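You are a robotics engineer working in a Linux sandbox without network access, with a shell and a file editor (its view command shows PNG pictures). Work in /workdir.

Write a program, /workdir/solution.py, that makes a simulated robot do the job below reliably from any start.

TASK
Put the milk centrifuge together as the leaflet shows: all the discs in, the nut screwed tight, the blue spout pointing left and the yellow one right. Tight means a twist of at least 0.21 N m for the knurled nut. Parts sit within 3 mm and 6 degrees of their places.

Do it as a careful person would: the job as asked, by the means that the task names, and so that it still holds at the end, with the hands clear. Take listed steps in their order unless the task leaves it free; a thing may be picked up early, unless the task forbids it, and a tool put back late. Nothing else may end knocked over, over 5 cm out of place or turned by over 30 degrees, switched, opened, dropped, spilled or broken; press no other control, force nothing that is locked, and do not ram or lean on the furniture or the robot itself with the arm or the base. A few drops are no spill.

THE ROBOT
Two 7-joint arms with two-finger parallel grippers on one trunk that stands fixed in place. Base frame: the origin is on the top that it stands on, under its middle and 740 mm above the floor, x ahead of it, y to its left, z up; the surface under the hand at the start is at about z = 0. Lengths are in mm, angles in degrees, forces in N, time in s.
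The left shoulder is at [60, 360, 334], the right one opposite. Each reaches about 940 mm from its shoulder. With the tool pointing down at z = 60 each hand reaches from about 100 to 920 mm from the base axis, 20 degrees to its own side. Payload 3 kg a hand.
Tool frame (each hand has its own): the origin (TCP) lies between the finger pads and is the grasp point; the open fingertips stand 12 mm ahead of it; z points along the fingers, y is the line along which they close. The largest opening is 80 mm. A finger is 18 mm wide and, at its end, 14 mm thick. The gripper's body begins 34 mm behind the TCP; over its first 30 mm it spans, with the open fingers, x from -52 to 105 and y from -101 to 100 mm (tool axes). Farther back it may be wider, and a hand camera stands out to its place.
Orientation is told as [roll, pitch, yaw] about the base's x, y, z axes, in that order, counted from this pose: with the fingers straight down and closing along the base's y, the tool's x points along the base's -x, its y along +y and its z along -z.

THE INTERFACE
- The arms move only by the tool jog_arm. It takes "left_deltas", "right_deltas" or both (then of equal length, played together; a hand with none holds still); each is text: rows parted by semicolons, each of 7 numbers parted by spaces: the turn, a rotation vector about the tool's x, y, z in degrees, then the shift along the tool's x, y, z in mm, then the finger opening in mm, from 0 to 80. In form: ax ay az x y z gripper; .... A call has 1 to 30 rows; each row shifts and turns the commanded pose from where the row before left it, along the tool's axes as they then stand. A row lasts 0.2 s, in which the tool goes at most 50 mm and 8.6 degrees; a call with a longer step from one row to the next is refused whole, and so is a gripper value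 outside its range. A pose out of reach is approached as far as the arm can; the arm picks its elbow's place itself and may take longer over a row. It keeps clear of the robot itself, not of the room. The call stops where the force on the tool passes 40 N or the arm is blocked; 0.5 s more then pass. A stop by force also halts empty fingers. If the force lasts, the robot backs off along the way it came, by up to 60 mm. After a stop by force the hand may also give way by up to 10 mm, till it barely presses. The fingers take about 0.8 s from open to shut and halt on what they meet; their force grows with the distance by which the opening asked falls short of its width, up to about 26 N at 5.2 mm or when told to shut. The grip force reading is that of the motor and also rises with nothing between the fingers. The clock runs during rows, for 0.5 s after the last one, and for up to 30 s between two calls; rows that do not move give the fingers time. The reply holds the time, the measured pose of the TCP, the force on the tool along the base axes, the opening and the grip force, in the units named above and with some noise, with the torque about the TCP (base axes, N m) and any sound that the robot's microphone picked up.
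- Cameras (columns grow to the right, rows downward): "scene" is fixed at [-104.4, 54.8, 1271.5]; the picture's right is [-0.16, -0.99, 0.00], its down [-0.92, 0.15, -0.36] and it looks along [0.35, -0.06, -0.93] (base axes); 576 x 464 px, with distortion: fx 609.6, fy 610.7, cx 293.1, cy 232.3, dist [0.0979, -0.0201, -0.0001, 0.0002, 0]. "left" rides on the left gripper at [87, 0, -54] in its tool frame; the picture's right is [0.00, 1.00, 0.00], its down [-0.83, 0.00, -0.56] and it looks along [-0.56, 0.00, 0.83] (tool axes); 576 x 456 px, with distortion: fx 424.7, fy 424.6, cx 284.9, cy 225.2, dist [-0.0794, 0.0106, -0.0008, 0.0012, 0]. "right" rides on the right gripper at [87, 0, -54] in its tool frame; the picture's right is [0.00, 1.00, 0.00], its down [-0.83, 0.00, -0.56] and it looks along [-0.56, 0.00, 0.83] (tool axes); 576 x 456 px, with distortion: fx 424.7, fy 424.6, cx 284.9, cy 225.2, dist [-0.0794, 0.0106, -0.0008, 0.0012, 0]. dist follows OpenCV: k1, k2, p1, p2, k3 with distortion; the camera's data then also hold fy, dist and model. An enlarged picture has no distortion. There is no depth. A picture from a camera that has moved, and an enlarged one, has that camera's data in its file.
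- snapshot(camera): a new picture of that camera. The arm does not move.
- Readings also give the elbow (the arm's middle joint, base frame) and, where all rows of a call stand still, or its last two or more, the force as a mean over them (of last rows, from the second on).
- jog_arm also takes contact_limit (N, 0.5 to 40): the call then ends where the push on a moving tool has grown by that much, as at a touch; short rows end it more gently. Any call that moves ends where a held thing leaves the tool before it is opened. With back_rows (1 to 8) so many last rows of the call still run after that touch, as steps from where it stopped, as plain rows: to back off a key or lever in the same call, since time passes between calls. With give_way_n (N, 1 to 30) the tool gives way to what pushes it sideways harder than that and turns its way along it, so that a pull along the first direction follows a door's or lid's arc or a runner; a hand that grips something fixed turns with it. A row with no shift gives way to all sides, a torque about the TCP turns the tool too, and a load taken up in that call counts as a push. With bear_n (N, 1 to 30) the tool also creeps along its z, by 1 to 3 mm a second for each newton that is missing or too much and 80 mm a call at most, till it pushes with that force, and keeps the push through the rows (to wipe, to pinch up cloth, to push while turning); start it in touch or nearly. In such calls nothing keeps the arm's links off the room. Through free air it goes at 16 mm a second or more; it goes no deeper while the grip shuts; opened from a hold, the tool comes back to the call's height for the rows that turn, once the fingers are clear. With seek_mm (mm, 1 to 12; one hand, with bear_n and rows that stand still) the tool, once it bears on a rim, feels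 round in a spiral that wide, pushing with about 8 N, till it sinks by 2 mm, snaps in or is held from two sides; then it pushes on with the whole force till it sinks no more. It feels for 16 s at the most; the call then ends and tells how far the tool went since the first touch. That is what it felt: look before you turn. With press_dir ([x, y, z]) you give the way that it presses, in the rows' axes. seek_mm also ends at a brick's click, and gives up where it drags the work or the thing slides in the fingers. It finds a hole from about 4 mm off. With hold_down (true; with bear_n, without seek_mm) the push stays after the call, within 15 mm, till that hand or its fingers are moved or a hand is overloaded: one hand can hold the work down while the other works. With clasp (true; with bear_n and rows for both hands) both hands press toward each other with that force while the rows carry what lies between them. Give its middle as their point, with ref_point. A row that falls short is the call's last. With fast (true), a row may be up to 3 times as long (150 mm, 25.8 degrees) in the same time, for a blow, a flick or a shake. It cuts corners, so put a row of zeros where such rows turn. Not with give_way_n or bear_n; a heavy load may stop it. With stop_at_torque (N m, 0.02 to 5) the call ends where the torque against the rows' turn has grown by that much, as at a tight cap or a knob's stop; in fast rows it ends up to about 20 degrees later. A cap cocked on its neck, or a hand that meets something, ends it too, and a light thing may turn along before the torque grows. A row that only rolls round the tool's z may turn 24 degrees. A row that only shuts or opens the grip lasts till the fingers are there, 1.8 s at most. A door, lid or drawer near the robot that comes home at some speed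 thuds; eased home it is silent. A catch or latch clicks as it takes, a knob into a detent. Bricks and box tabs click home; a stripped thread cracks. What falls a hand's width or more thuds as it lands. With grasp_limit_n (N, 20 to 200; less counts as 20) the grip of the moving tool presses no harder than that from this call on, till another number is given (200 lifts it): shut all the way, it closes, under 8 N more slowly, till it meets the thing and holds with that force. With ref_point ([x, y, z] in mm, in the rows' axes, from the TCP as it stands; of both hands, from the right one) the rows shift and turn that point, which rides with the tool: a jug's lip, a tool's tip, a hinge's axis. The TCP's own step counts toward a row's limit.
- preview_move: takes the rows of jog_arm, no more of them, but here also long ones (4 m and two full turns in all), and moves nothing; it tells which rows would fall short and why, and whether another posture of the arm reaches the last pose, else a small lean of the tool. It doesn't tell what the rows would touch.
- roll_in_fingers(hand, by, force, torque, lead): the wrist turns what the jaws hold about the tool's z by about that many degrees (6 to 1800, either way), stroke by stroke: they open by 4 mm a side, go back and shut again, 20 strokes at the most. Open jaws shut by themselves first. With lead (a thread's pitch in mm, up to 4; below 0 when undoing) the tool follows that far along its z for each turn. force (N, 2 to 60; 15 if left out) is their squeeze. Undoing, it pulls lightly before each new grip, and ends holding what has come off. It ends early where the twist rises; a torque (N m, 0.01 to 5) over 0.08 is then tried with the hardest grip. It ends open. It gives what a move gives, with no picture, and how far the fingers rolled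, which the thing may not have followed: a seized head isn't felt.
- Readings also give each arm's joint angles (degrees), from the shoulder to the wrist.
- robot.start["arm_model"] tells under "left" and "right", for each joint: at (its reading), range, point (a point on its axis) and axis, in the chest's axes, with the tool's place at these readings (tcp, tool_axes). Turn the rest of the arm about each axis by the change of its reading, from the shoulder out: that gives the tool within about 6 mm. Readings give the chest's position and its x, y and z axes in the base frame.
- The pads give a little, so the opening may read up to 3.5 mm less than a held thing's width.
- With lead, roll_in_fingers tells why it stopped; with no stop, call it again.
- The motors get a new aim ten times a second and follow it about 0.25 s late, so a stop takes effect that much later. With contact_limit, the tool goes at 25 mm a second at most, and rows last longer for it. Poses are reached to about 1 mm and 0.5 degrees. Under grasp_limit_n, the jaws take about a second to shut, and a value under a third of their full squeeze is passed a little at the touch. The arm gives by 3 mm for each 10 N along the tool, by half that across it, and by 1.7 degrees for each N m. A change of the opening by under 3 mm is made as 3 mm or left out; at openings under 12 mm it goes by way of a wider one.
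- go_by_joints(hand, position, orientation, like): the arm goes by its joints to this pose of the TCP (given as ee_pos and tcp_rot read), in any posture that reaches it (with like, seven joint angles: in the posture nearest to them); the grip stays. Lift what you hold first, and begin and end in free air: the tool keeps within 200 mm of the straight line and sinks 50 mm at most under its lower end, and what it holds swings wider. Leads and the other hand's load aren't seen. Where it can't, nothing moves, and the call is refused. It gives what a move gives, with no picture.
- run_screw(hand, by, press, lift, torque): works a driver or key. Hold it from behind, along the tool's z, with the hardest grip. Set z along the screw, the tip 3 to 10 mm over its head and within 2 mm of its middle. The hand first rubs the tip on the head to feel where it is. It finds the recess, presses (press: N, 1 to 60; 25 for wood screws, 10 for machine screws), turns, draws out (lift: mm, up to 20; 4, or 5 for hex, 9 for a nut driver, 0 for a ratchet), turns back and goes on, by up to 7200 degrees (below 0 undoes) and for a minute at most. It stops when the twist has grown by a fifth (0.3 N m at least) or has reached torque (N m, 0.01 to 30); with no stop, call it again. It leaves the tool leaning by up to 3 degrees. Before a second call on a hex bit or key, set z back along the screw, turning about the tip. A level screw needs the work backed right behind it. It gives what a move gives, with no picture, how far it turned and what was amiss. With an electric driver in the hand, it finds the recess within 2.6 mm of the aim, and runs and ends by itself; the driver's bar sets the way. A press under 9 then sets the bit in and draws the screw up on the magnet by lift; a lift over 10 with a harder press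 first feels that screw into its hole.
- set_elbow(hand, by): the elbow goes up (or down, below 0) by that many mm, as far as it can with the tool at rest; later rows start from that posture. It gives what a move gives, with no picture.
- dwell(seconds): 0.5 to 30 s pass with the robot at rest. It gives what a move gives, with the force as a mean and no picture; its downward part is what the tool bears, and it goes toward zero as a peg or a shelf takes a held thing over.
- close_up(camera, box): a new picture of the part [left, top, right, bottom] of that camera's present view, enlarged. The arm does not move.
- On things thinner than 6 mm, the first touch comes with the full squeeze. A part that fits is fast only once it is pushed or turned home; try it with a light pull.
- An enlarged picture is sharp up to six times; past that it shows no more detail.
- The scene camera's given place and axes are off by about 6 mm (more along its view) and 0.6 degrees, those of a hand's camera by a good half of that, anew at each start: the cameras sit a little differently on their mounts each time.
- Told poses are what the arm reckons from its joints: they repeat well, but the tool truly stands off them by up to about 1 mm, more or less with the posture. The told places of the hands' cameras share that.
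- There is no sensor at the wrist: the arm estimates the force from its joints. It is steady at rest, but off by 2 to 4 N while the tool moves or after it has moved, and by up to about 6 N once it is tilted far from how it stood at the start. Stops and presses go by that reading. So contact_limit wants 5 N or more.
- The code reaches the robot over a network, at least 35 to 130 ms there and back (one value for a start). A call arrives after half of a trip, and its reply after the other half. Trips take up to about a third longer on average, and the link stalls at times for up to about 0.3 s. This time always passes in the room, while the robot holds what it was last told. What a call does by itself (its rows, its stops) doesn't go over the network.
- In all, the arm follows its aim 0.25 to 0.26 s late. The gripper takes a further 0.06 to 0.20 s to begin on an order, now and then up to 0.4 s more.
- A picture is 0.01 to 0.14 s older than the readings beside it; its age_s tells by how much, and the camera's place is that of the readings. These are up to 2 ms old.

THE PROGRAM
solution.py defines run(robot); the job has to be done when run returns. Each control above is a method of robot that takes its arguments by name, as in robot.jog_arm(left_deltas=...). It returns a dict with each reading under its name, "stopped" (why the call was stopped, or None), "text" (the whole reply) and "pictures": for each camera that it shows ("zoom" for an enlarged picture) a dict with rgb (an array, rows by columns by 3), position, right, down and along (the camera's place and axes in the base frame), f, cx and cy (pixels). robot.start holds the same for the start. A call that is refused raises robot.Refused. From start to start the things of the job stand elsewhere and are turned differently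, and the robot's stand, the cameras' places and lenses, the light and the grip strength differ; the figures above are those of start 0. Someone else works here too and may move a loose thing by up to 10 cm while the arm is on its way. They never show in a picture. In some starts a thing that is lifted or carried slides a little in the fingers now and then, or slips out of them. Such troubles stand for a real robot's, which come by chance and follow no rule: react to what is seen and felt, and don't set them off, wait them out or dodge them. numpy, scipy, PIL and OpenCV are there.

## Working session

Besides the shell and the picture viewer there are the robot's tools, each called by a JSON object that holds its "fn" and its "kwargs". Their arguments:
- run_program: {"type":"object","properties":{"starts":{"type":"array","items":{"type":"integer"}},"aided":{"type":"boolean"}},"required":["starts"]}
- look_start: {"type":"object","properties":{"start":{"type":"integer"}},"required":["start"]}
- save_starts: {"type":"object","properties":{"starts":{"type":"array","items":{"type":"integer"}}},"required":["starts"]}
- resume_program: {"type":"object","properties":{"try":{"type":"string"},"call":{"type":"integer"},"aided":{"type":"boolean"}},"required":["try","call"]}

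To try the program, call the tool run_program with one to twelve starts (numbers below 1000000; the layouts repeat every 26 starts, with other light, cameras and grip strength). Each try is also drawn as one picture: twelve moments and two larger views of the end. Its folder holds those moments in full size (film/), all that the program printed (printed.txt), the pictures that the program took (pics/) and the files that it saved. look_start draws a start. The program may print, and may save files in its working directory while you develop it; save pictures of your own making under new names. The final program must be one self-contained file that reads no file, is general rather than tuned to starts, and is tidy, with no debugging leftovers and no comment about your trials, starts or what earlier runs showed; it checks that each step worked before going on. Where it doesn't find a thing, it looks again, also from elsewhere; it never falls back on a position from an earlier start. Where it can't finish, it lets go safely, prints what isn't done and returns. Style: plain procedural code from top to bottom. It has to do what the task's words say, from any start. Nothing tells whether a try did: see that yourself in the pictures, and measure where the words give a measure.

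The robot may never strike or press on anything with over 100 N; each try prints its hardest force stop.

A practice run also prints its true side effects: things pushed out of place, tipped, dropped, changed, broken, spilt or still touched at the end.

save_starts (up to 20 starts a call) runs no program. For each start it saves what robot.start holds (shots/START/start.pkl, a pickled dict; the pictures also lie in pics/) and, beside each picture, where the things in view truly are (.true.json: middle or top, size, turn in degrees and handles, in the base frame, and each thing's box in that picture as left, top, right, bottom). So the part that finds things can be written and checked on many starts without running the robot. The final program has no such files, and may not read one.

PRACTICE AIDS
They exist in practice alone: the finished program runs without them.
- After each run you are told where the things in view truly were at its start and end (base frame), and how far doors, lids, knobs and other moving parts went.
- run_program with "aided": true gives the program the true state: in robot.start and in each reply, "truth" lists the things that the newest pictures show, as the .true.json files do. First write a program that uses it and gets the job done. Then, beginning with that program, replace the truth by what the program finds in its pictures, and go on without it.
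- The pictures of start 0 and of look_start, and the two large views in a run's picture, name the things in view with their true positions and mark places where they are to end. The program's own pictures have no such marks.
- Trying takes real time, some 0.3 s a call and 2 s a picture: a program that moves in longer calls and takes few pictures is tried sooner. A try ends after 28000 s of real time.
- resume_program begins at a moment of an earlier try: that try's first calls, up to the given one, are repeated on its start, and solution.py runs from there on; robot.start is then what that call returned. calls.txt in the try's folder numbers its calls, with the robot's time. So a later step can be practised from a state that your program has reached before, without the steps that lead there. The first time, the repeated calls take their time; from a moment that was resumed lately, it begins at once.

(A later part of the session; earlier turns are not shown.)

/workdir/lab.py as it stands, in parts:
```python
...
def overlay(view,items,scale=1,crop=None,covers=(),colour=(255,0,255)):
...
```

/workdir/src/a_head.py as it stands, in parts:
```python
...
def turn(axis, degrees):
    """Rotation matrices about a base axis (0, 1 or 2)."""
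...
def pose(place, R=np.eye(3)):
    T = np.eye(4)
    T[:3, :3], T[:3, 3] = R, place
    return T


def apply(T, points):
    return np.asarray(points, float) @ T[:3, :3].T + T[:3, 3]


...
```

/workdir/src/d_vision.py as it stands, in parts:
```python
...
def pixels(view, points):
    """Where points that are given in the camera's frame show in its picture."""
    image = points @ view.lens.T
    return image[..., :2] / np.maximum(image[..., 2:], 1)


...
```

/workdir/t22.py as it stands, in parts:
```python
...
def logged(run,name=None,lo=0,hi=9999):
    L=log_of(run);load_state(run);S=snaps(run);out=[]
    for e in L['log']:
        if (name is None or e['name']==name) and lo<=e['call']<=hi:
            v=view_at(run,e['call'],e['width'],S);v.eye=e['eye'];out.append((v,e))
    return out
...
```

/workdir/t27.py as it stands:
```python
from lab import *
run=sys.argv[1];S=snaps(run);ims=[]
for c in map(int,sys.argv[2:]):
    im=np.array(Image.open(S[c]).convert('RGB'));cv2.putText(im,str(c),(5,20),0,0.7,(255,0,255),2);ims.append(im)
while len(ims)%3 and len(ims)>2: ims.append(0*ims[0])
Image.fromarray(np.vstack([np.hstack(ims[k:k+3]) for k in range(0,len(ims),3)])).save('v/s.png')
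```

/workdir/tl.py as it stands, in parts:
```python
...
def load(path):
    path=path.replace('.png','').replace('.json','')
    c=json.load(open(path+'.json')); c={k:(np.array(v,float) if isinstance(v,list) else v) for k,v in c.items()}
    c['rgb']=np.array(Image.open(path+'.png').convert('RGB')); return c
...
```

View /workdir/runs/019_start2/film.png

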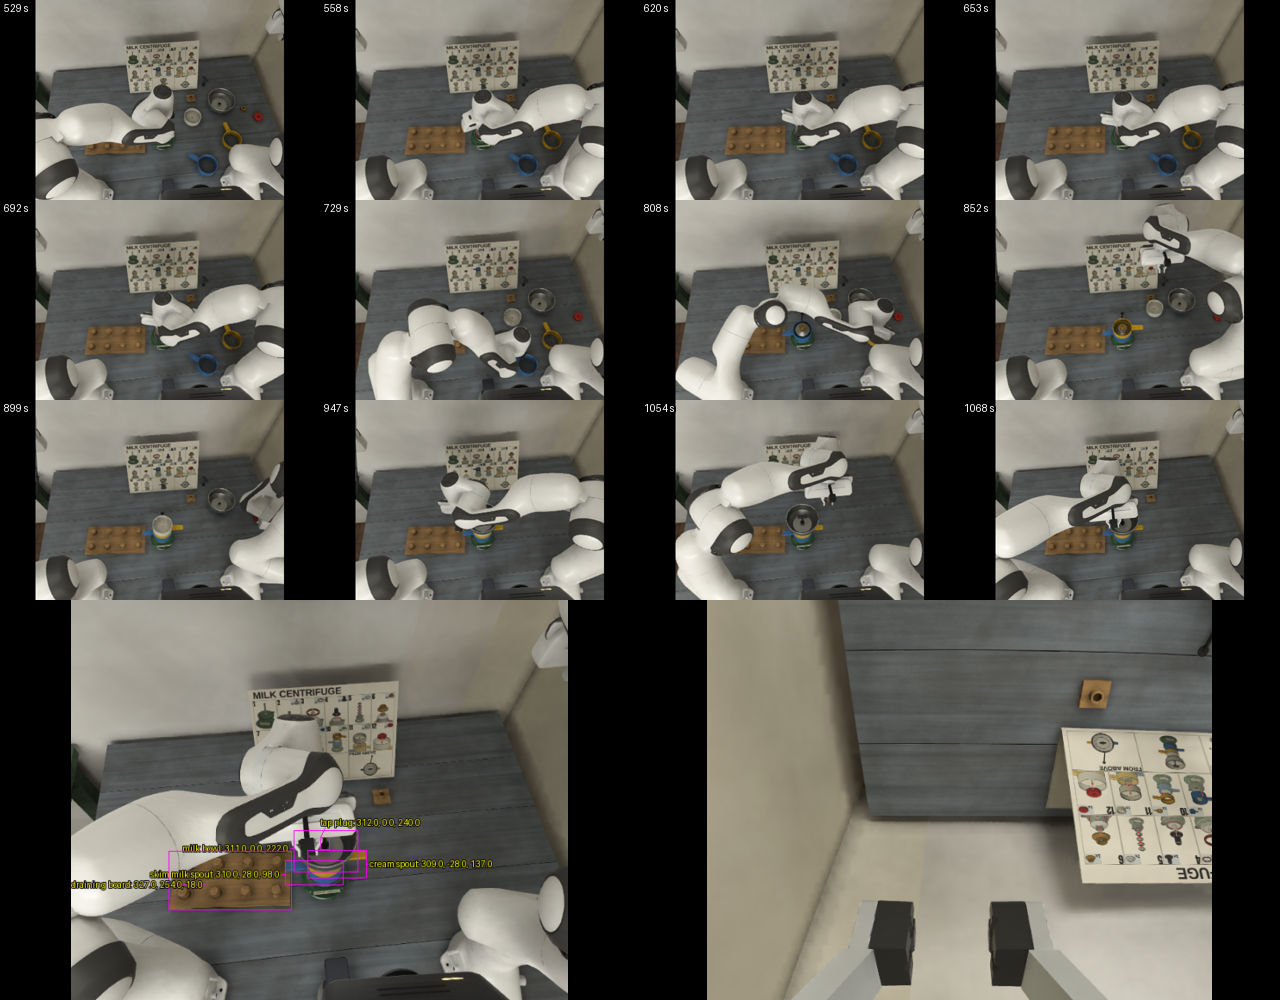

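```bash
cd /workdir && python3 -c "
import pickle;s=pickle.load(open('shots/0/start.pkl','rb'));print([k for k in s]);print(s['text'][-400:])"; grep -h "tight" runs/019_start2/notes.txt | cut -c1-250; grep -h " shut " runs/01[0-5]*/printed.txt | awk '{print $4}' | sort -n | uniq -c | tr '\n' ' '; cat t22.py | head -30; python3 t27.py 019_start2 759 762 766 768 776 778
```

```text
['stopped', 'text', 'time', 'left_ee_pos', 'left_tcp_rot', 'left_force', 'left_ft_torque', 'left_width', 'left_grip_force', 'left_joint angles', 'left_elbow', 'right_ee_pos', 'right_tcp_rot', 'right_force', 'right_ft_torque', 'right_width', 'right_grip_force', 'right_joint angles', 'right_elbow', 'chest position', 'chest axes', 'pictures', 'arm_model']
]
left_elbow: [123.1, 340.1, 654.0]
right_ee_pos: [410.0, -313.2, 380.0]
right_tcp_rot: [0.0, 0.0, 0.1]
right_force: [0.0, 0.0, 0.0]
right_ft_torque: [0.0, 0.0, 0.0]
right_width: 80.0
right_grip_force: 0.0
right_joint angles: [2.1, -37.2, 4.7, 146.3, 3.0, 70.8, 4.8]
right_elbow: [-66.0, -357.9, 636.2]
chest position: [0.2, 0.2, 334.0]
chest axes: [[1.0, 0.0, 0.0], [0.0, 1.0, 0.0], [0.0, 0.0, 1.0]]
536|702|387    tight? 18.40 19.30 stopped in row 3 (right hand): the torque grew by the amount asked; the commanded pose is now the measured one [0.3, 0.09, -0.16]
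      1 25.10       1 25.30       2 25.40       3 25.60       2 25.70       7 25.80       8 25.90       4 26.00       6 26.10       1 26.20       1 26.30       3 26.40       2 26.50       1 26.90       2 27.10       3 27.20       2 27.40       1 34.40       1 34.50       1 34.60       2 34.70       1 34.90       1 35.00       2 35.50 from lab import *
def logged(run,name=None,lo=0,hi=9999):
    L=log_of(run);load_state(run);S=snaps(run);out=[]
    for e in L['log']:
        if (name is None or e['name']==name) and lo<=e['call']<=hi:
            v=view_at(run,e['call'],e['width'],S);v.eye=e['eye'];out.append((v,e))
    return out
if __name__=='__main__':
    a=sys.argv[1:];es=logged(a[0],None if a[1]=='-' else a[1],int(a[2]),int(a[3]))[:12]
    tl.grid([overlay(v,[(e['name'],e['pose'])]+([e['stack'][-1]] if len(a)>4 else [])) for v,e in es],'v/s.png',4 if len(es)>6 else 3,0.75 if len(es)>6 else 1,['%d %s'%(e['call'],e['name']) for v,e in es])
```

View /workdir/v/s.png

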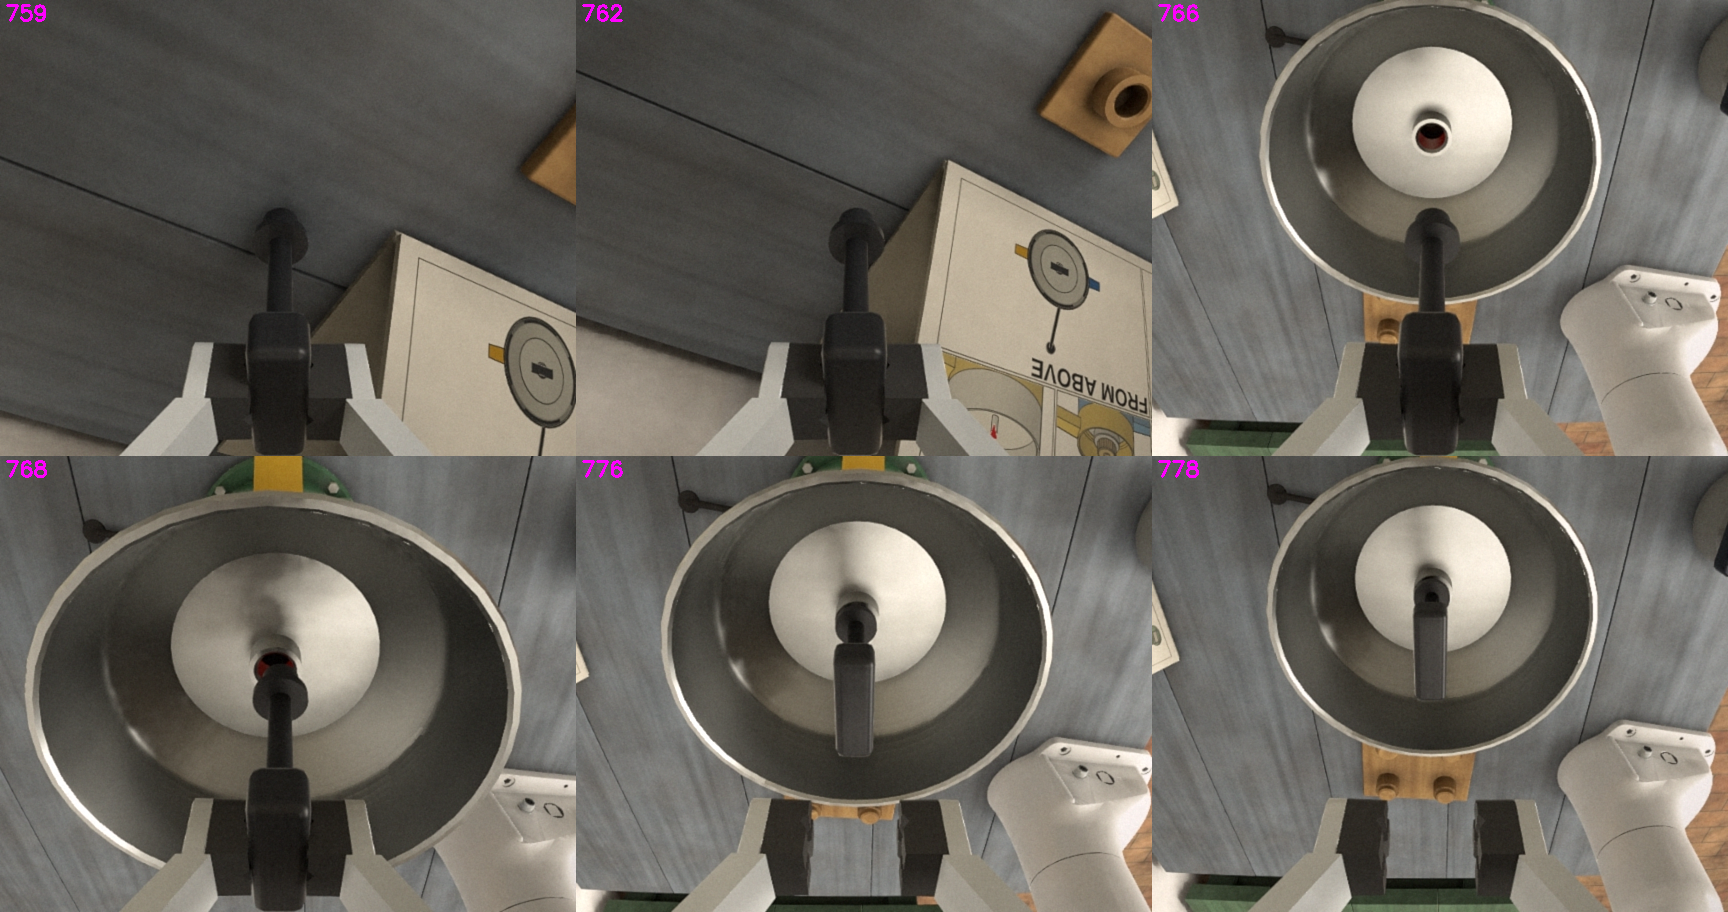

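```bash
cd /workdir && python3 - <<'E'
import json,glob
seen=set()
for f in sorted(glob.glob('shots/*/pics/*.true.json'))+glob.glob('start0/pics/*.json'):
    d=json.load(open(f))
    items=d if isinstance(d,list) else d.get('things',d.get('truth',[]))
    if f.startswith('start0'): print(f,str(d)[:300])
    for t in items:
        if isinstance(t,dict) and t.get('name') not in seen: seen.add(t.get('name'));print(str(t)[:260])
E
cat > t26.py <<'E'
from t22 import *
ims=[]
for v,e in logged('019_start2','tap',768,778):
    tank=e['stack'][-1][1];p=pixels(v,apply(np.linalg.inv(v.eye),[tank[:3,3]+(0,0,35)]))[0].astype(int)
    for items in ([],[('tap',pose([*tank[:2,3]+(1,-0.6),199],turn(2,90)))] if e['call']>768 else [('tap',e['pose'])]):
        ims.append(overlay(v,items,5)[(p[1]-50)*5:(p[1]+130)*5,(p[0]-28)*5:(p[0]+28)*5])
Image.fromarray(np.hstack(ims)).save('v/s.png')
E
python3 t26.py
```

```text
{'name': 'bowl base', 'centre': [509.0, 10.0, 28.0], 'size': [72.0, 72.0, 56.0], 'yaw': 114.0, 'tilt': 0, 'foot_top_z': [0.0, 56.0], 'box': [50, -14, 118, 12]}
{'name': 'rubber ring', 'centre': [609.0, 452.0, 4.0], 'size': [71.0, 71.0, 8.0], 'yaw': 42.0, 'tilt': 0, 'foot_top_z': [0.0, 8.0], 'box': [486, 41, 559, 112]}
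{'name': 'feed cone', 'centre': [534.0, 328.0, 24.0], 'size': [56.0, 56.0, 48.0], 'yaw': -1.0, 'tilt': 0, 'foot_top_z': [0.0, 48.0], 'box': [387, -17, 448, 27]}
{'name': 'cone disc', 'centre': [215.0, 288.0, 7.0], 'size': [58.0, 58.0, 13.0], 'yaw': 165.0, 'tilt': 0, 'foot_top_z': [0.0, 13.0]}
{'name': 'brass top disc', 'centre': [397.0, -3.0, 11.0], 'size': [58.0, 58.0, 22.0], 'yaw': -42.0, 'tilt': 0, 'foot_top_z': [0.0, 22.0]}
{'name': 'bowl hood', 'centre': [558.0, 218.0, 26.0], 'size': [72.0, 72.0, 52.0], 'yaw': -132.0, 'tilt': 0, 'foot_top_z': [0.0, 52.0], 'box': [263, -17, 342, 65]}
{'name': 'skim milk spout', 'centre': [207.0, -313.0, 26.0], 'size': [153.0, 97.0, 52.0], 'yaw': -69.0, 'tilt': 0, 'foot_top_z': [0.0, 52.0]}
{'name': 'cream spout', 'centre': [205.0, -540.0, 19.0], 'size': [153.0, 97.0, 38.0], 'yaw': -143.0, 'tilt': 0, 'foot_top_z': [0.0, 38.0]}
{'name': 'float chamber', 'centre': [445.0, -184.0, 21.0], 'size': [97.0, 97.0, 42.0], 'yaw': -143.0, 'tilt': 0, 'foot_top_z': [0.0, 42.0]}
{'name': 'red float', 'centre': [616.0, -504.0, 8.0], 'size': [50.0, 50.0, 16.0], 'yaw': 138.0, 'tilt': 0, 'foot_top_z': [0.0, 16.0]}
{'name': 'milk bowl', 'centre': [595.0, -399.0, 36.0], 'size': [150.0, 150.0, 72.0], 'yaw': -71.0, 'tilt': 0, 'foot_top_z': [0.0, 72.0]}
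{'name': 'tap plug', 'centre': [558.0, -14.0, 41.0], 'size': [44.0, 20.0, 82.0], 'yaw': -70.0, 'tilt': 0, 'foot_top_z': [0.0, 82.0], 'box': [135, 89, 181, 134]}
start0/pics/000_left.json {'position': [494.2, 202.5, 451.2], 'right': [-0.0013, 1.0, -0.0016], 'down': [0.8269, 0.002, 0.5623], 'along': [0.5623, -0.0006, -0.8269], 'f': 424.7, 'cx': 284.9, 'cy': 225.2, 'fy': 424.6, 'dist': [-0.0794, 0.0106, -0.0008, 0.0012, 0], 'model': 'radial', 'age_s': 0.027}
start0/pics/000_scene.json {'position': [-104.4, 54.8, 1271.5], 'right': [-0.1563, -0.9877, 0.0], 'down': [-0.9224, 0.146, -0.3577], 'along': [0.3533, -0.0559, -0.9338], 'f': 609.6, 'cx': 293.1, 'cy': 232.3, 'fy': 610.7, 'dist': [0.0979, -0.0201, -0.0001, 0.0002, 0], 'model': 'radial', 'age_s': 0.07}
start0/pics/000_right.json {'position': [323.1, -313.9, 433.8], 'right': [-0.0023, 1.0, -0.0017], 'down': [0.827, 0.0028, 0.5623], 'along': [0.5623, -0.0002, -0.827], 'f': 424.7, 'cx': 284.9, 'cy': 225.2, 'fy': 424.6, 'dist': [-0.0794, 0.0106, -0.0008, 0.0012, 0], 'model': 'radial', 'age_s': 0.04}
```

View /workdir/v/s.png

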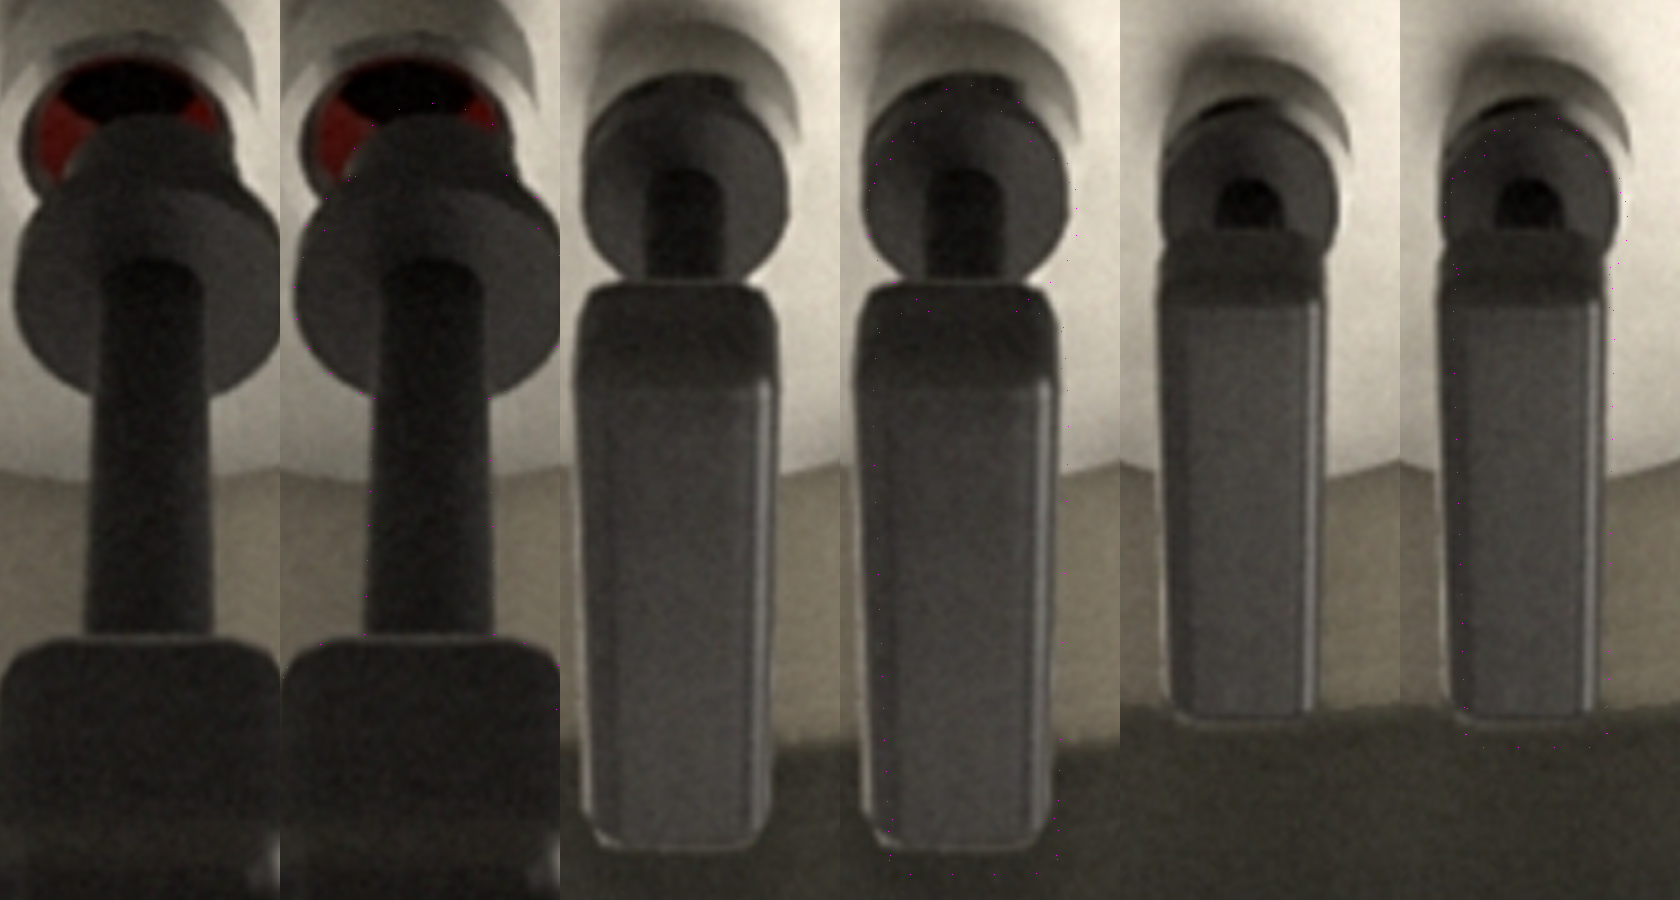

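View /workdir/start0/pics/000_scene.png

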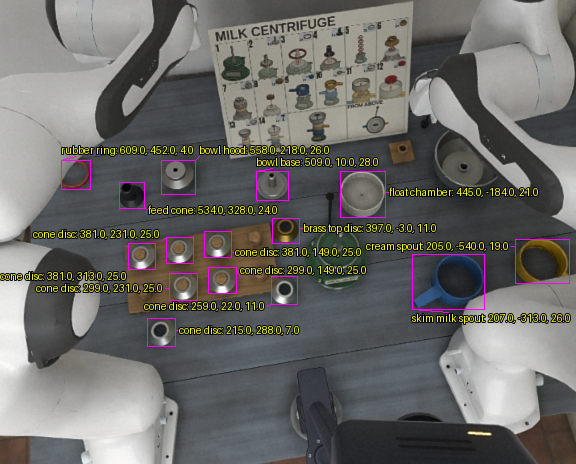

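```bash
cd /workdir && ls && wc -l src/*.py && cat build.py
```

```text
ba0.py
ba1.py
build.py
cal0.pkl
hard.pkl
kin.py
lab.py
look1.py
look2.py
mini.py
mont.py
off.py
pics
prof.py
refine.py
runs
shots
show.py
solution.py
src
start0
t1.py
t10.py
t11.py
t12.py
t13.py
t14.py
t15.py
t16.py
t17.py
t18.py
t19.py
t2.py
t20.py
t21.py
t22.py
t23.py
t24.py
t25.py
t26.py
t27.py
t3.py
t4.py
t5.py
t6.py
t7.py
t8.py
t9.py
t_survey.py
tl.py
v
x_oracle.py
   86 src/a_head.py
  139 src/b_parts.py
  212 src/c_arm.py
  152 src/d_vision.py
  167 src/e_survey.py
  179 src/f_motion.py
  127 src/g_task.py
  360 src/h_pick.py
  223 src/i_place.py
  110 src/z_dev.py
 1755 total
"""build.py [stop_after] [run call]: writes the development solution.py"""
import sys,pickle,glob
s=''.join(open(f).read() for f in sorted(glob.glob('src/*.py')))
a=sys.argv[1:]
s+='\n\nSTOP_AFTER = %d\n'%(int(a[0]) if a else 99)
if len(a)>1:
    st=pickle.load(open(glob.glob(f'runs/{a[1]}*/log.pkl')[0],'rb'))['states']
    s+='RESUME = (%d, %r)\n'%(int(a[2]),st[int(a[2])])
else: s+='RESUME = None\n'
open('solution.py','w').write(s)
```

```bash
cd /workdir && cat src/a_head.py src/b_parts.py src/c_arm.py
```

```text
"""Puts the milk centrifuge together.

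The hand cameras are calibrated on the bolted-down machine, the table is surveyed, and then each
part in turn is measured from close by, picked up, measured again in the fingers, lowered onto
the machine by touch and checked where it sits. Lengths are in mm, angles in degrees.
"""
from contextlib import suppress
from types import SimpleNamespace as Record

import cv2
import numpy as np
from scipy.optimize import least_squares
from scipy.spatial.transform import Rotation

HANDS = ('left', 'right')
OTHER = {'left': 'right', 'right': 'left'}
X, Y, Z = np.eye(3)

# What the program knows at the moment; run() fills it.
now = Record()


# ---------------------------------------------------------------- geometry

def turn(axis, degrees):
    """Rotation matrices about a base axis (0, 1 or 2)."""
    a = np.radians(np.asarray(degrees, float))
    i, j = (axis + 1) % 3, (axis + 2) % 3
    R = np.zeros(a.shape + (3, 3))
    R[..., axis, axis] = 1
    R[..., i, i] = R[..., j, j] = np.cos(a)
    R[..., j, i] = np.sin(a)
    R[..., i, j] = -np.sin(a)
    return R


def spin(vector):
    return Rotation.from_rotvec(vector, degrees=True).as_matrix()


def spin_of(R):
    return Rotation.from_matrix(R).as_rotvec(degrees=True)


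def pose(place, R=np.eye(3)):
    T = np.eye(4)
    T[:3, :3], T[:3, 3] = R, place
    return T


def apply(T, points):
    return np.asarray(points, float) @ T[:3, :3].T + T[:3, 3]


def raised(T, height):
    return pose(T[:3, 3] + height * Z, T[:3, :3])


def heading(degrees):
    return turn(2, degrees)[..., 0]


def yaw_of(T):
    return np.degrees(np.arctan2(T[1, 0], T[0, 0]))


def tilt_of(T):
    return np.degrees(np.arccos(min(T[2, 2], 1.0)))


def wrap(degrees, period=360):
    return (degrees + period / 2) % period - period / 2


def length(v):
    return np.linalg.norm(v, axis=-1)


def unit(v):
    return v / (length(v)[..., None] + 1e-12)


def apart(A, B):
    """The level distance between two poses."""
    return length(A[:2, 3] - B[:2, 3])



# ---------------------------------------------------------------- the parts

CORNERS = np.array([(x, y, z) for x in (-1, 1) for y in (-1, 1) for z in (-1, 1)], float)
BAR_EDGES = [(a, b) for a in range(8) for b in range(a) if length(CORNERS[a] - CORNERS[b]) == 2]


def bar(middle, slope, half, taper=0.0):
    """A spout, handle or sheet that runs along x: its pose, its half sizes and its corners."""
    T, corners = pose(middle, turn(1, slope)), CORNERS * half
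    corners[:, 1] -= taper * CORNERS[:, 0] * CORNERS[:, 1]
    return Record(pose=T, half=np.array(half), taper=taper, corners=apply(T, corners))


def shape(colour, patch, profile, bars=()):
    """A turned part, from its section as (radius, height) corners.

    Its colour shows from above on the patch: a circle (radius, height), or else some points.
    """
    profile, patch = np.array(profile, float), np.array(patch, float)
    if patch.ndim == 1:
        patch = patch[0] * heading(np.arange(0, 360, 45)) + patch[1] * Z
    radius, height = profile.max(0)
    solid = np.zeros((int(height * 4) + 4, int(radius * 4) + 4), np.uint8)
    cv2.fillPoly(solid, [np.round(profile * 4 + (0, 1)).astype(np.int32)], 1)
    return Record(colour=colour, patch=patch, profile=profile, bars=bars, radius=radius, height=height,
                  solid=cv2.erode(solid, np.ones((3, 3))) > 0)


PARTS = {
    'machine': shape('green', (25, 72), [
        (0, 0), (52, 0), (52, 66), (44.4, 72), (44.4, 76.8), (41, 78.6), (41, 72), (10, 72), (10, 81.6),
        (5, 81.6), (5, 156), (3.2, 158), (0, 158)]),
    'base': shape('grey', (20, 10), [
        (5.4, 0), (36, 0), (36, 6), (29.5, 6), (29.5, 8.6), (28, 10), (9.5, 10), (9.5, 54), (7.5, 56),
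        (5.4, 56)]),
    'ring': shape('red', (32.7, 8), [(30, 1), (35.5, 1), (35.5, 7.3), (30.2, 7.3)]),
    'cone': shape('black', (21, 9), [
        (10, 0), (28, 0), (28, 1.6), (17, 12.8), (13.2, 12.8), (13.2, 46), (11.6, 47.5), (10, 47.5)]),
    'disc': shape('grey', (20, 11), [(29, 0), (29, 2.4), (18, 13.4), (13.6, 13.4), (13.6, 11), (17, 11)]),
    'brass disc': shape('gold', (23, 9), [
        (29, 0), (29, 2.6), (18, 13.6), (18, 22), (13.6, 22), (13.6, 11), (17, 11)]),
    'hood': shape('grey', (14, 52), [
        (5.4, 40), (36, 0), (36, 30), (22, 42), (22, 51), (20.8, 52), (5.4, 52)]),
    'nut': shape('gold', (10, 14), [(5.2, 0), (15.5, 0), (15.5, 11.8), (14.5, 12.9), (13.6, 14), (5.2, 14)]),
    'blue spout': shape('blue', (47, 52), [(45.4, -1), (48.6, -1), (48.6, 50.5), (46.4, 50.7), (45.4, 49.2)],
                        [bar((75, 0, 23.5), 6, (28, 10.9, 6.8), 1.4)]),
    'yellow spout': shape('gold', (47, 38), [
        (41.4, -1), (44.5, -1), (44.5, 4.6), (48.6, 4.6), (48.6, 36.5), (46.4, 36.7), (45.4, 35.2), (45.4, 8), (41.4, 8)],
                          [bar((75, 0, 23.5), 6, (28, 10.9, 6.8), 1.4)]),
    'chamber': shape('grey', (22, 18), [
        (0, -1), (44.5, -1), (44.5, 4.6), (48.6, 4.6), (48.6, 40.5), (46.4, 40.7), (45.4, 39.2), (45.4, 17), (3, 17), (3, 31),
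        (0, 31)]),
    'float': shape('red', (15, 16), [(4, 0), (23, 0), (24.8, 2), (24.8, 14), (22.9, 16), (6, 16), (4, 14)]),
    'tank': shape('grey', (28, 11), [
        (7.5, 0), (44.5, 0), (44.5, 5), (48.2, 5), (48.2, 9), (68.2, 31.2), (75, 72), (71.2, 72), (65, 33.8),
        (44.8, 10.8), (10.8, 10.8), (10.8, 23), (8.7, 23), (7.5, 21)]),
    'tap': shape('dark', [(x, 0, 75) for x in (-16, -8, 8, 16)] + [(0, 0, z) for z in (8, 15, 30, 45, 60)], [
        (0, 0), (6.6, 0), (6.6, 12.5), (10, 12.5), (10, 16.4), (3.9, 16.4), (3.9, 69), (0, 69)],
                 [bar((0, 0, 75.1), 0, (21, 6.3, 5.9))]),
    'leaflet': shape('grey', (0, 0), [(0, 0), (0, 1)],
                     [bar((69.5, 0, 133.5), -62.5, (150.5, 210, 0.1))]),
}
ORDER = ['base', 'ring', 'cone'] + ['disc'] * 7 + [
    'brass disc', 'hood', 'nut', 'blue spout', 'yellow spout', 'chamber', 'float', 'tank', 'tap']
ON_PEG = 18.3
LEAD, STROKE, TIGHT = 1.5, 220, 0.3
LYING = pose(6.3 * Z, turn(0, 93.5)) @ pose(-75 * Z)

# How a part is held: the fingertips' height over its foot and distance from its axis, the lean of
# the wall there, the width between the pads, and how much wider the fingers come to it.
# Then, on the machine: the height of its foot, and the height where its foot meets the guide.
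FIELDS = ('tips', 'out', 'lean', 'width', 'spare', 'seat', 'entry')
HANDLING = {name: Record(**dict(zip(FIELDS, values))) for name, *values in [
    ('base', 35, 0, 0, 19, 21, 82, 158),
    ('ring', 1.6, 32.75, 0, 5.5, 16, 87.6, 92),
    ('cone', 26, 0, 0, 26.4, 20, 92, 138),
    ('disc', -1.5, 0, 0, 58, 12, 95.2, 139.5),
    ('brass disc', 14.5, 0, 0, 36, 18, 119.5, 139.5),
    ('hood', 43, 0, 0, 44, 18, 96, 118),
    ('nut', 2, 0, 0, 32, 16, 148, 158),
    ('blue spout', 36, 46.9, 0, 3.4, 16, 72, 79),
    ('yellow spout', 23, 46.9, 0, 3.4, 16, 118, 124),
    ('chamber', 27, 46.9, 0, 3.4, 16, 150, 156),
    ('float', 7, 0, 0, 50, 16, 168, 182),
    ('tank', 56, 73, 10, 2.6, 17, 186, 192),
    ('tap', 67, 0, 0, 13, 21, 197, 209)]}


def inside(part, points):
    """Which points, given in the part's own frame, lie within it."""
    rows, columns = part.solid.shape
    row = np.clip(points[..., 2] * 4 + 1.5, 0, rows - 1).astype(int)
    column = np.minimum(np.hypot(points[..., 0], points[..., 1]) * 4 + 0.5, columns - 1).astype(int)
    within = part.solid[row, column]
    for piece in part.bars:
        local = apply(np.linalg.inv(piece.pose), points)
        narrowing = piece.taper * local[..., :1] / piece.half[0] * Y
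        within |= np.all(np.abs(local) + narrowing < piece.half - 0.3, -1)
    return within


def hidden(part, points, eye):
    """Which points the part hides from the eye; all in the part's own frame."""
    middle, size = part.height / 2 * Z, np.hypot(part.radius, part.height / 2)
    size = max([size] + [length(piece.corners - middle).max() for piece in part.bars])
    rays = unit(eye - points)
    first = np.maximum(((middle - points) * rays).sum(-1) - size, 0.8)
    steps = first[:, None] + np.arange(0, 2 * size, 1.3)
    return inside(part, points[:, None] + steps[..., None] * rays[:, None]).any(1)


def outline(part, eye):
    """Points on the edges that the eye sees of a part, and the edges' directions there."""
    points, directions, lines = [], [], []
    for (r, z), (r2, z2) in zip(part.profile, np.roll(part.profile, -1, 0)):
        if r > 0:
            angles = np.linspace(0, 360, int(np.clip(2.2 * r, 16, 72)), endpoint=False)
            points.append(r * heading(angles) + z * Z)
            directions.append(heading(angles + 90))
        if z2 > z + 5 and r > 0:
            cosine = (r + (r - r2) / (z2 - z) * (z - eye[2])) / (length(eye[:2]) + 1e-6)
            for side in (-1, 1) if abs(cosine) < 1 else ():
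                out = heading(np.degrees(np.arctan2(eye[1], eye[0]) + side * np.arccos(cosine)))
                lines.append((r * out + z * Z, r2 * out + z2 * Z))
    lines += [(piece.corners[a], piece.corners[b]) for piece in part.bars for a, b in BAR_EDGES]
    for a, b in lines:
        count = int(np.clip(length(b - a) / 3, 2, 24))
        points.append(a + (b - a) * ((np.arange(count) + 0.5) / count)[:, None])
        directions.append(np.tile(unit(b - a), (count, 1)))
    points, directions = np.vstack(points), np.vstack(directions)
    seen = ~hidden(part, points, eye)
    if part is PARTS['tap']:
        # Black all over, it shows nothing but its contour.
        rays = unit(points - eye)
        aside = unit(np.cross(rays, directions))
        seen &= ~(hidden(part, points + 100 * rays + 2 * aside, eye) & hidden(part, points + 100 * rays - 2 * aside, eye))
    return points[seen], directions[seen]

# ---------------------------------------------------------------- the arms

DOWN = np.diag([-1.0, 1.0, -1.0])
MIRROR = {'right': np.eye(3), 'left': np.diag([1.0, -1.0, 1.0])}
SHOULDER = np.array([60.0, -360.0, 334.0])
UPPER_ARM, FOREARM, WRIST = np.array([[82.5, 0, 316], [-82.5, 0, 384], [-88, 0, 207]])
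RESTING = np.array([-15.0, -28, 0, 105, 0, 103, -15])
FINGER_AHEAD = 12.0

# Balls (link, x, y, z, radius) that cover an arm; link 6 is the tool.
BALLS = np.array(
    [(1, 0, y, 0, 58) for y in (-70, 0, 70)]
    + [(0, 0, y, -70, 56) for y in (-35, 35)]
    + [(2, x, 0, z, 62) for x, z in ((0, 90), (0, 170), (30, 240))]
    + [(3, 0, y, 0, 60) for y in (-55, 55)]
    + [(4, 0, 0, z, 58) for z in (-290, -220)]
    + [(4, 0, y, z, 40) for y in (-80, 80) for z in (-140, -70)]
    + [(4, 0, y, 0, 52) for y in (-75, 0, 75)]
    + [(6, 0, 0, z, 47) for z in (-245, -200, -160, -125)]
    + [(6, 0, y, -120, 26) for y in (-72, 72)]
    + [(6, 0, y, z, 23) for y in (-80, -48, -16, 16, 48, 80) for z in (-55, -85)]
    + [(6, -34, y, z, 18) for y in (-12, 12) for z in (-55, -80)]
    + [(6, 88, y, -56, 19) for y in (-6, 6)] + [(6, 52, 0, -78, 14)], float)
NEAR_BALLS, FAR_BALLS = slice(0, 8), slice(12, None)
HAND_BALLS = slice(19, None)
# Posts (x, y, radius, top) of which the robot keeps clear: its two feet and its mast.
ROBOT_POSTS = np.array([(x, y, r, top) for y in (-360, 360)
                        for x, r, top in ((60, 88, 250), (60, 104, 160), (-20, 110, 140))]
                       + [(-45, 0, 60, 1300), (0, 0, 75, 120)], float)


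def pointing(yaw, pitch=0.0):
    """The tool's axes with the fingers down; a pitch swings them toward the camera's side."""
    return turn(2, yaw) @ turn(1, pitch) @ DOWN


def links(hand, q):
    """The origins and axes of the seven links for joint angles q (..., 7)."""
    q = np.asarray(q, float)
    R = [turn(2, q[..., 0])]
    for k in range(1, 7):
        R.append(R[-1] @ turn(1 if k % 2 else 2, q[..., k]))
    shoulder = np.broadcast_to(SHOULDER, q.shape[:-1] + (3,))
    elbow = shoulder + R[2] @ UPPER_ARM
    wrist = elbow + R[3] @ FOREARM
    origins = [shoulder, shoulder, shoulder, elbow, wrist, wrist, wrist + R[5] @ WRIST]
    M = MIRROR[hand]
    return np.stack(origins, -2) @ M, M @ np.stack(R, -3) @ M


def tool_at(hand, q):
    origins, axes = links(hand, q)
    return pose(origins[6], axes[6])


def postures(hand, T, last=np.arange(-204.0, 116, 5)):
    """All joint angles that put the tool at T, for the given angles of the last joint."""
    M = MIRROR[hand]
    R6 = M @ T[:3, :3] @ M @ turn(2, -last)
    reach = M @ T[:3, 3] - R6 @ WRIST - SHOULDER
    a, b = length(UPPER_ARM), length(FOREARM)
    bend = np.arctan2(UPPER_ARM[0], UPPER_ARM[2]) - np.arctan2(FOREARM[0], FOREARM[2])
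    found = []
    with np.errstate(invalid='ignore'):
        q4 = np.degrees(np.arccos((length(reach) ** 2 - a * a - b * b) / (2 * a * b)) + bend)
        d4, d6 = turn(1, -q4) @ UPPER_ARM + FOREARM, np.einsum('nji,nj->ni', R6, reach)
        twist = np.arcsin(-d6[:, 1] / d4[:, 0])
    for q5 in (twist, np.copysign(np.pi, twist) - twist):
        q6 = np.arctan2(d4[:, 0] * np.cos(q5), d4[:, 2]) - np.arctan2(d6[:, 0], d6[:, 2])
        q5, q6 = np.degrees(q5), wrap(np.degrees(q6) - 80) + 80
        R3 = R6 @ turn(1, -q6) @ turn(2, -q5) @ turn(1, -q4)
        for s in (1, -1):
            shoulder = [np.arctan2(s * R3[:, 1, 2], s * R3[:, 0, 2]),
                        s * np.arccos(np.clip(R3[:, 2, 2], -1, 1)),
                        np.arctan2(s * R3[:, 2, 1], -s * R3[:, 2, 0])]
            found.append(np.column_stack([*np.degrees(shoulder), q4, q5, q6, last]))
    q = np.vstack(found)
    return q[slack(q) > 0.5]


def slack(q):
    """How far the joints are from their ends."""
    return np.minimum(q - now.limits[:, 0], now.limits[:, 1] - q).min(-1)


def arm_balls(hand, q, extra=np.zeros((0, 4))):
    """The middles and radii of the balls round an arm and round what rides on its tool."""
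    table = np.vstack([BALLS, np.column_stack([np.full(len(extra), 6), extra])])
    origins, axes = links(hand, q)
    link = table[:, 0].astype(int)
    middles = origins[..., link, :] + np.einsum('...kij,kj->...ki', axes[..., link, :, :], table[:, 1:4])
    return middles, table[:, 4]


def finger_balls(opening):
    return np.array([(x, side * (opening / 2 + y), z, r) for side in (-1, 1) for x in (-4.5, 4.5)
                     for y, z, r in ((4, 7, 5), (10, 7, 5), (7, -2, 7), (12, -14, 8), (18, -26, 9))])


def post_gaps(middles, radii, posts):
    """The least gap between any ball and any upright post (x, y, radius, top)."""
    middles, posts = middles.astype(np.float32), posts.astype(np.float32)
    side = np.hypot(middles[..., 0, None] - posts[:, 0], middles[..., 1, None] - posts[:, 1]) - posts[:, 2]
    above = middles[..., 2, None] - posts[:, 3]
    gap = np.hypot(np.maximum(side, 0), np.maximum(above, 0)) + np.minimum(np.maximum(side, above), 0)
    return (gap.min(-1) - radii).min(-1)


def ball_gaps(middles, radii, others, other_radii):
    gap = length(middles[..., :, None, :] - others[..., None, :, :]) - other_radii
    return (gap.min(-1) - radii).min(-1)


def robot_gap(hand, middles, radii, other):
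    """The least gap between an arm and the rest of the robot, with the other arm's joints given."""
    far, far_radii = middles[..., FAR_BALLS, :], radii[FAR_BALLS]
    others = arm_balls(OTHER[hand], other, np.array([(0, y, -10, 26) for y in (-48, 0, 48)]))
    return np.minimum.reduce([
        ball_gaps(far, far_radii, middles[..., NEAR_BALLS, :], radii[NEAR_BALLS]) - 14,
        ball_gaps(middles[..., 5:, :], radii[5:], *others) - 14,
        post_gaps(middles[..., 6:, :], radii[6:], ROBOT_POSTS)])


def room_gap(middles, radii, posts):
    """The least gap between balls and the walls, the leaflet and the given posts."""
    gap = post_gaps(middles, radii, posts)
    for planes in now.solids:
        outside = (middles @ planes[:, :3].T - planes[:, 3]).max(-1)
        gap = np.minimum(gap, (outside - radii).min(-1))
    return gap


def gaps(hand, q, extra, posts, other=None):
    """For each posture: its gaps to the robot, to the room and to the table top."""
    middles, radii = arm_balls(hand, q, extra)
    moving, moving_radii = middles[..., 6:, :], radii[6:]
    other = joints(OTHER[hand]) if other is None else other
    return np.stack([robot_gap(hand, middles, radii, other), room_gap(moving, moving_radii, posts),
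                     (moving[..., 2] - moving_radii).min(-1)], -1)


def way(hand, goal, extra, posts):
    """Postures that lead from the present one to the goal in straight joint moves, or None.

    The way keeps a wide berth, and stays above all loose things, except near its two ends.
    """
    ends = np.array([joints(hand), goal])
    end_gaps, end_tools = gaps(hand, ends, extra, posts), links(hand, ends)[0][:, 6]

    if end_gaps[:, 1].min() < 0: note('   end gaps', end_gaps.ravel())

    def clear(a, b):
        q = np.linspace(a, b, int(np.abs(b - a).max() / 2.5) + 2)
        tools = links(hand, q)[0][:, 6]
        ramps = end_gaps - (1, 3, 3) + length(tools[:, None] - end_tools)[..., None] * (0.03, 0.1, 0.25)
        need = np.minimum(ramps.min(1), (8, 30, 105))
        return all(np.all(gaps(hand, q[k::3], extra, posts) >= need[k::3]) for k in range(min(3, len(q))))

    def shortened(route):
        short = [route[0]]
        while len(route) > 1:
            far = next(k for k in range(len(route) - 1, 0, -1) if k == 1 or clear(route[0], route[k]))
            short.append(route[far])
            route = route[far:]
        return short[1:]

    def above(q, height):
        options = postures(hand, raised(tool_at(hand, q), height), q[6] + np.arange(-12.0, 13, 3))
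        return options[length(options - q).argmin()] if len(options) else q

    if clear(*ends):
        return [goal]
    for height in (60, 130, 220, 320):
        top = end_tools[:, 2].min() + height
        route = [ends[0], *(above(q, max(top - p[2], 20)) for q, p in zip(ends, end_tools)), goal]
        if all(clear(a, b) for a, b in zip(route, route[1:])):
            return shortened(route)

    # Two trees of postures grow from the ends until they see each other.
    trees, parents = [[ends[0]], [goal]], [[None], [None]]
    low = np.maximum(ends.min(0) - (40, 40, 40, 60, 60, 50, 30), now.limits[:, 0] + 4)
    high = np.minimum(ends.max(0) + (40, 40, 40, 15, 60, 50, 30), now.limits[:, 1] - 4)
    for step in range(1500):
        side = step % 2
        aim = now.dice.uniform(low, high)
        near = length(np.array(trees[side]) - aim).argmin()
        start = trees[side][near]
        new = start + (aim - start) * min(1, now.dice.uniform(15, 70) / length(aim - start))
        if not clear(start, new):
            continue
        trees[side].append(new)
        parents[side].append(near)
        match = length(np.array(trees[1 - side]) - new).argmin()
        if clear(new, trees[1 - side][match]):
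            halves = [[], []]
            for s, k in ((side, len(trees[side]) - 1), (1 - side, match)):
                while k is not None:
                    halves[s].append(trees[s][k])
                    k = parents[s][k]
            return shortened(halves[0][::-1] + halves[1])
    return None


def pieces(hand, a, b):
    """Splits a joint move until the tool's path is nearly straight in each piece."""
    path = links(hand, np.linspace(a, b, 15))[0][:, 6]
    line = np.linspace(path[0], path[-1], 15)
    if length(path - line).max() < 130 and path[:, 2].min() > line[:, 2].min() - 30:
        return [b]
    return pieces(hand, a, (a + b) / 2) + pieces(hand, (a + b) / 2, b)
```

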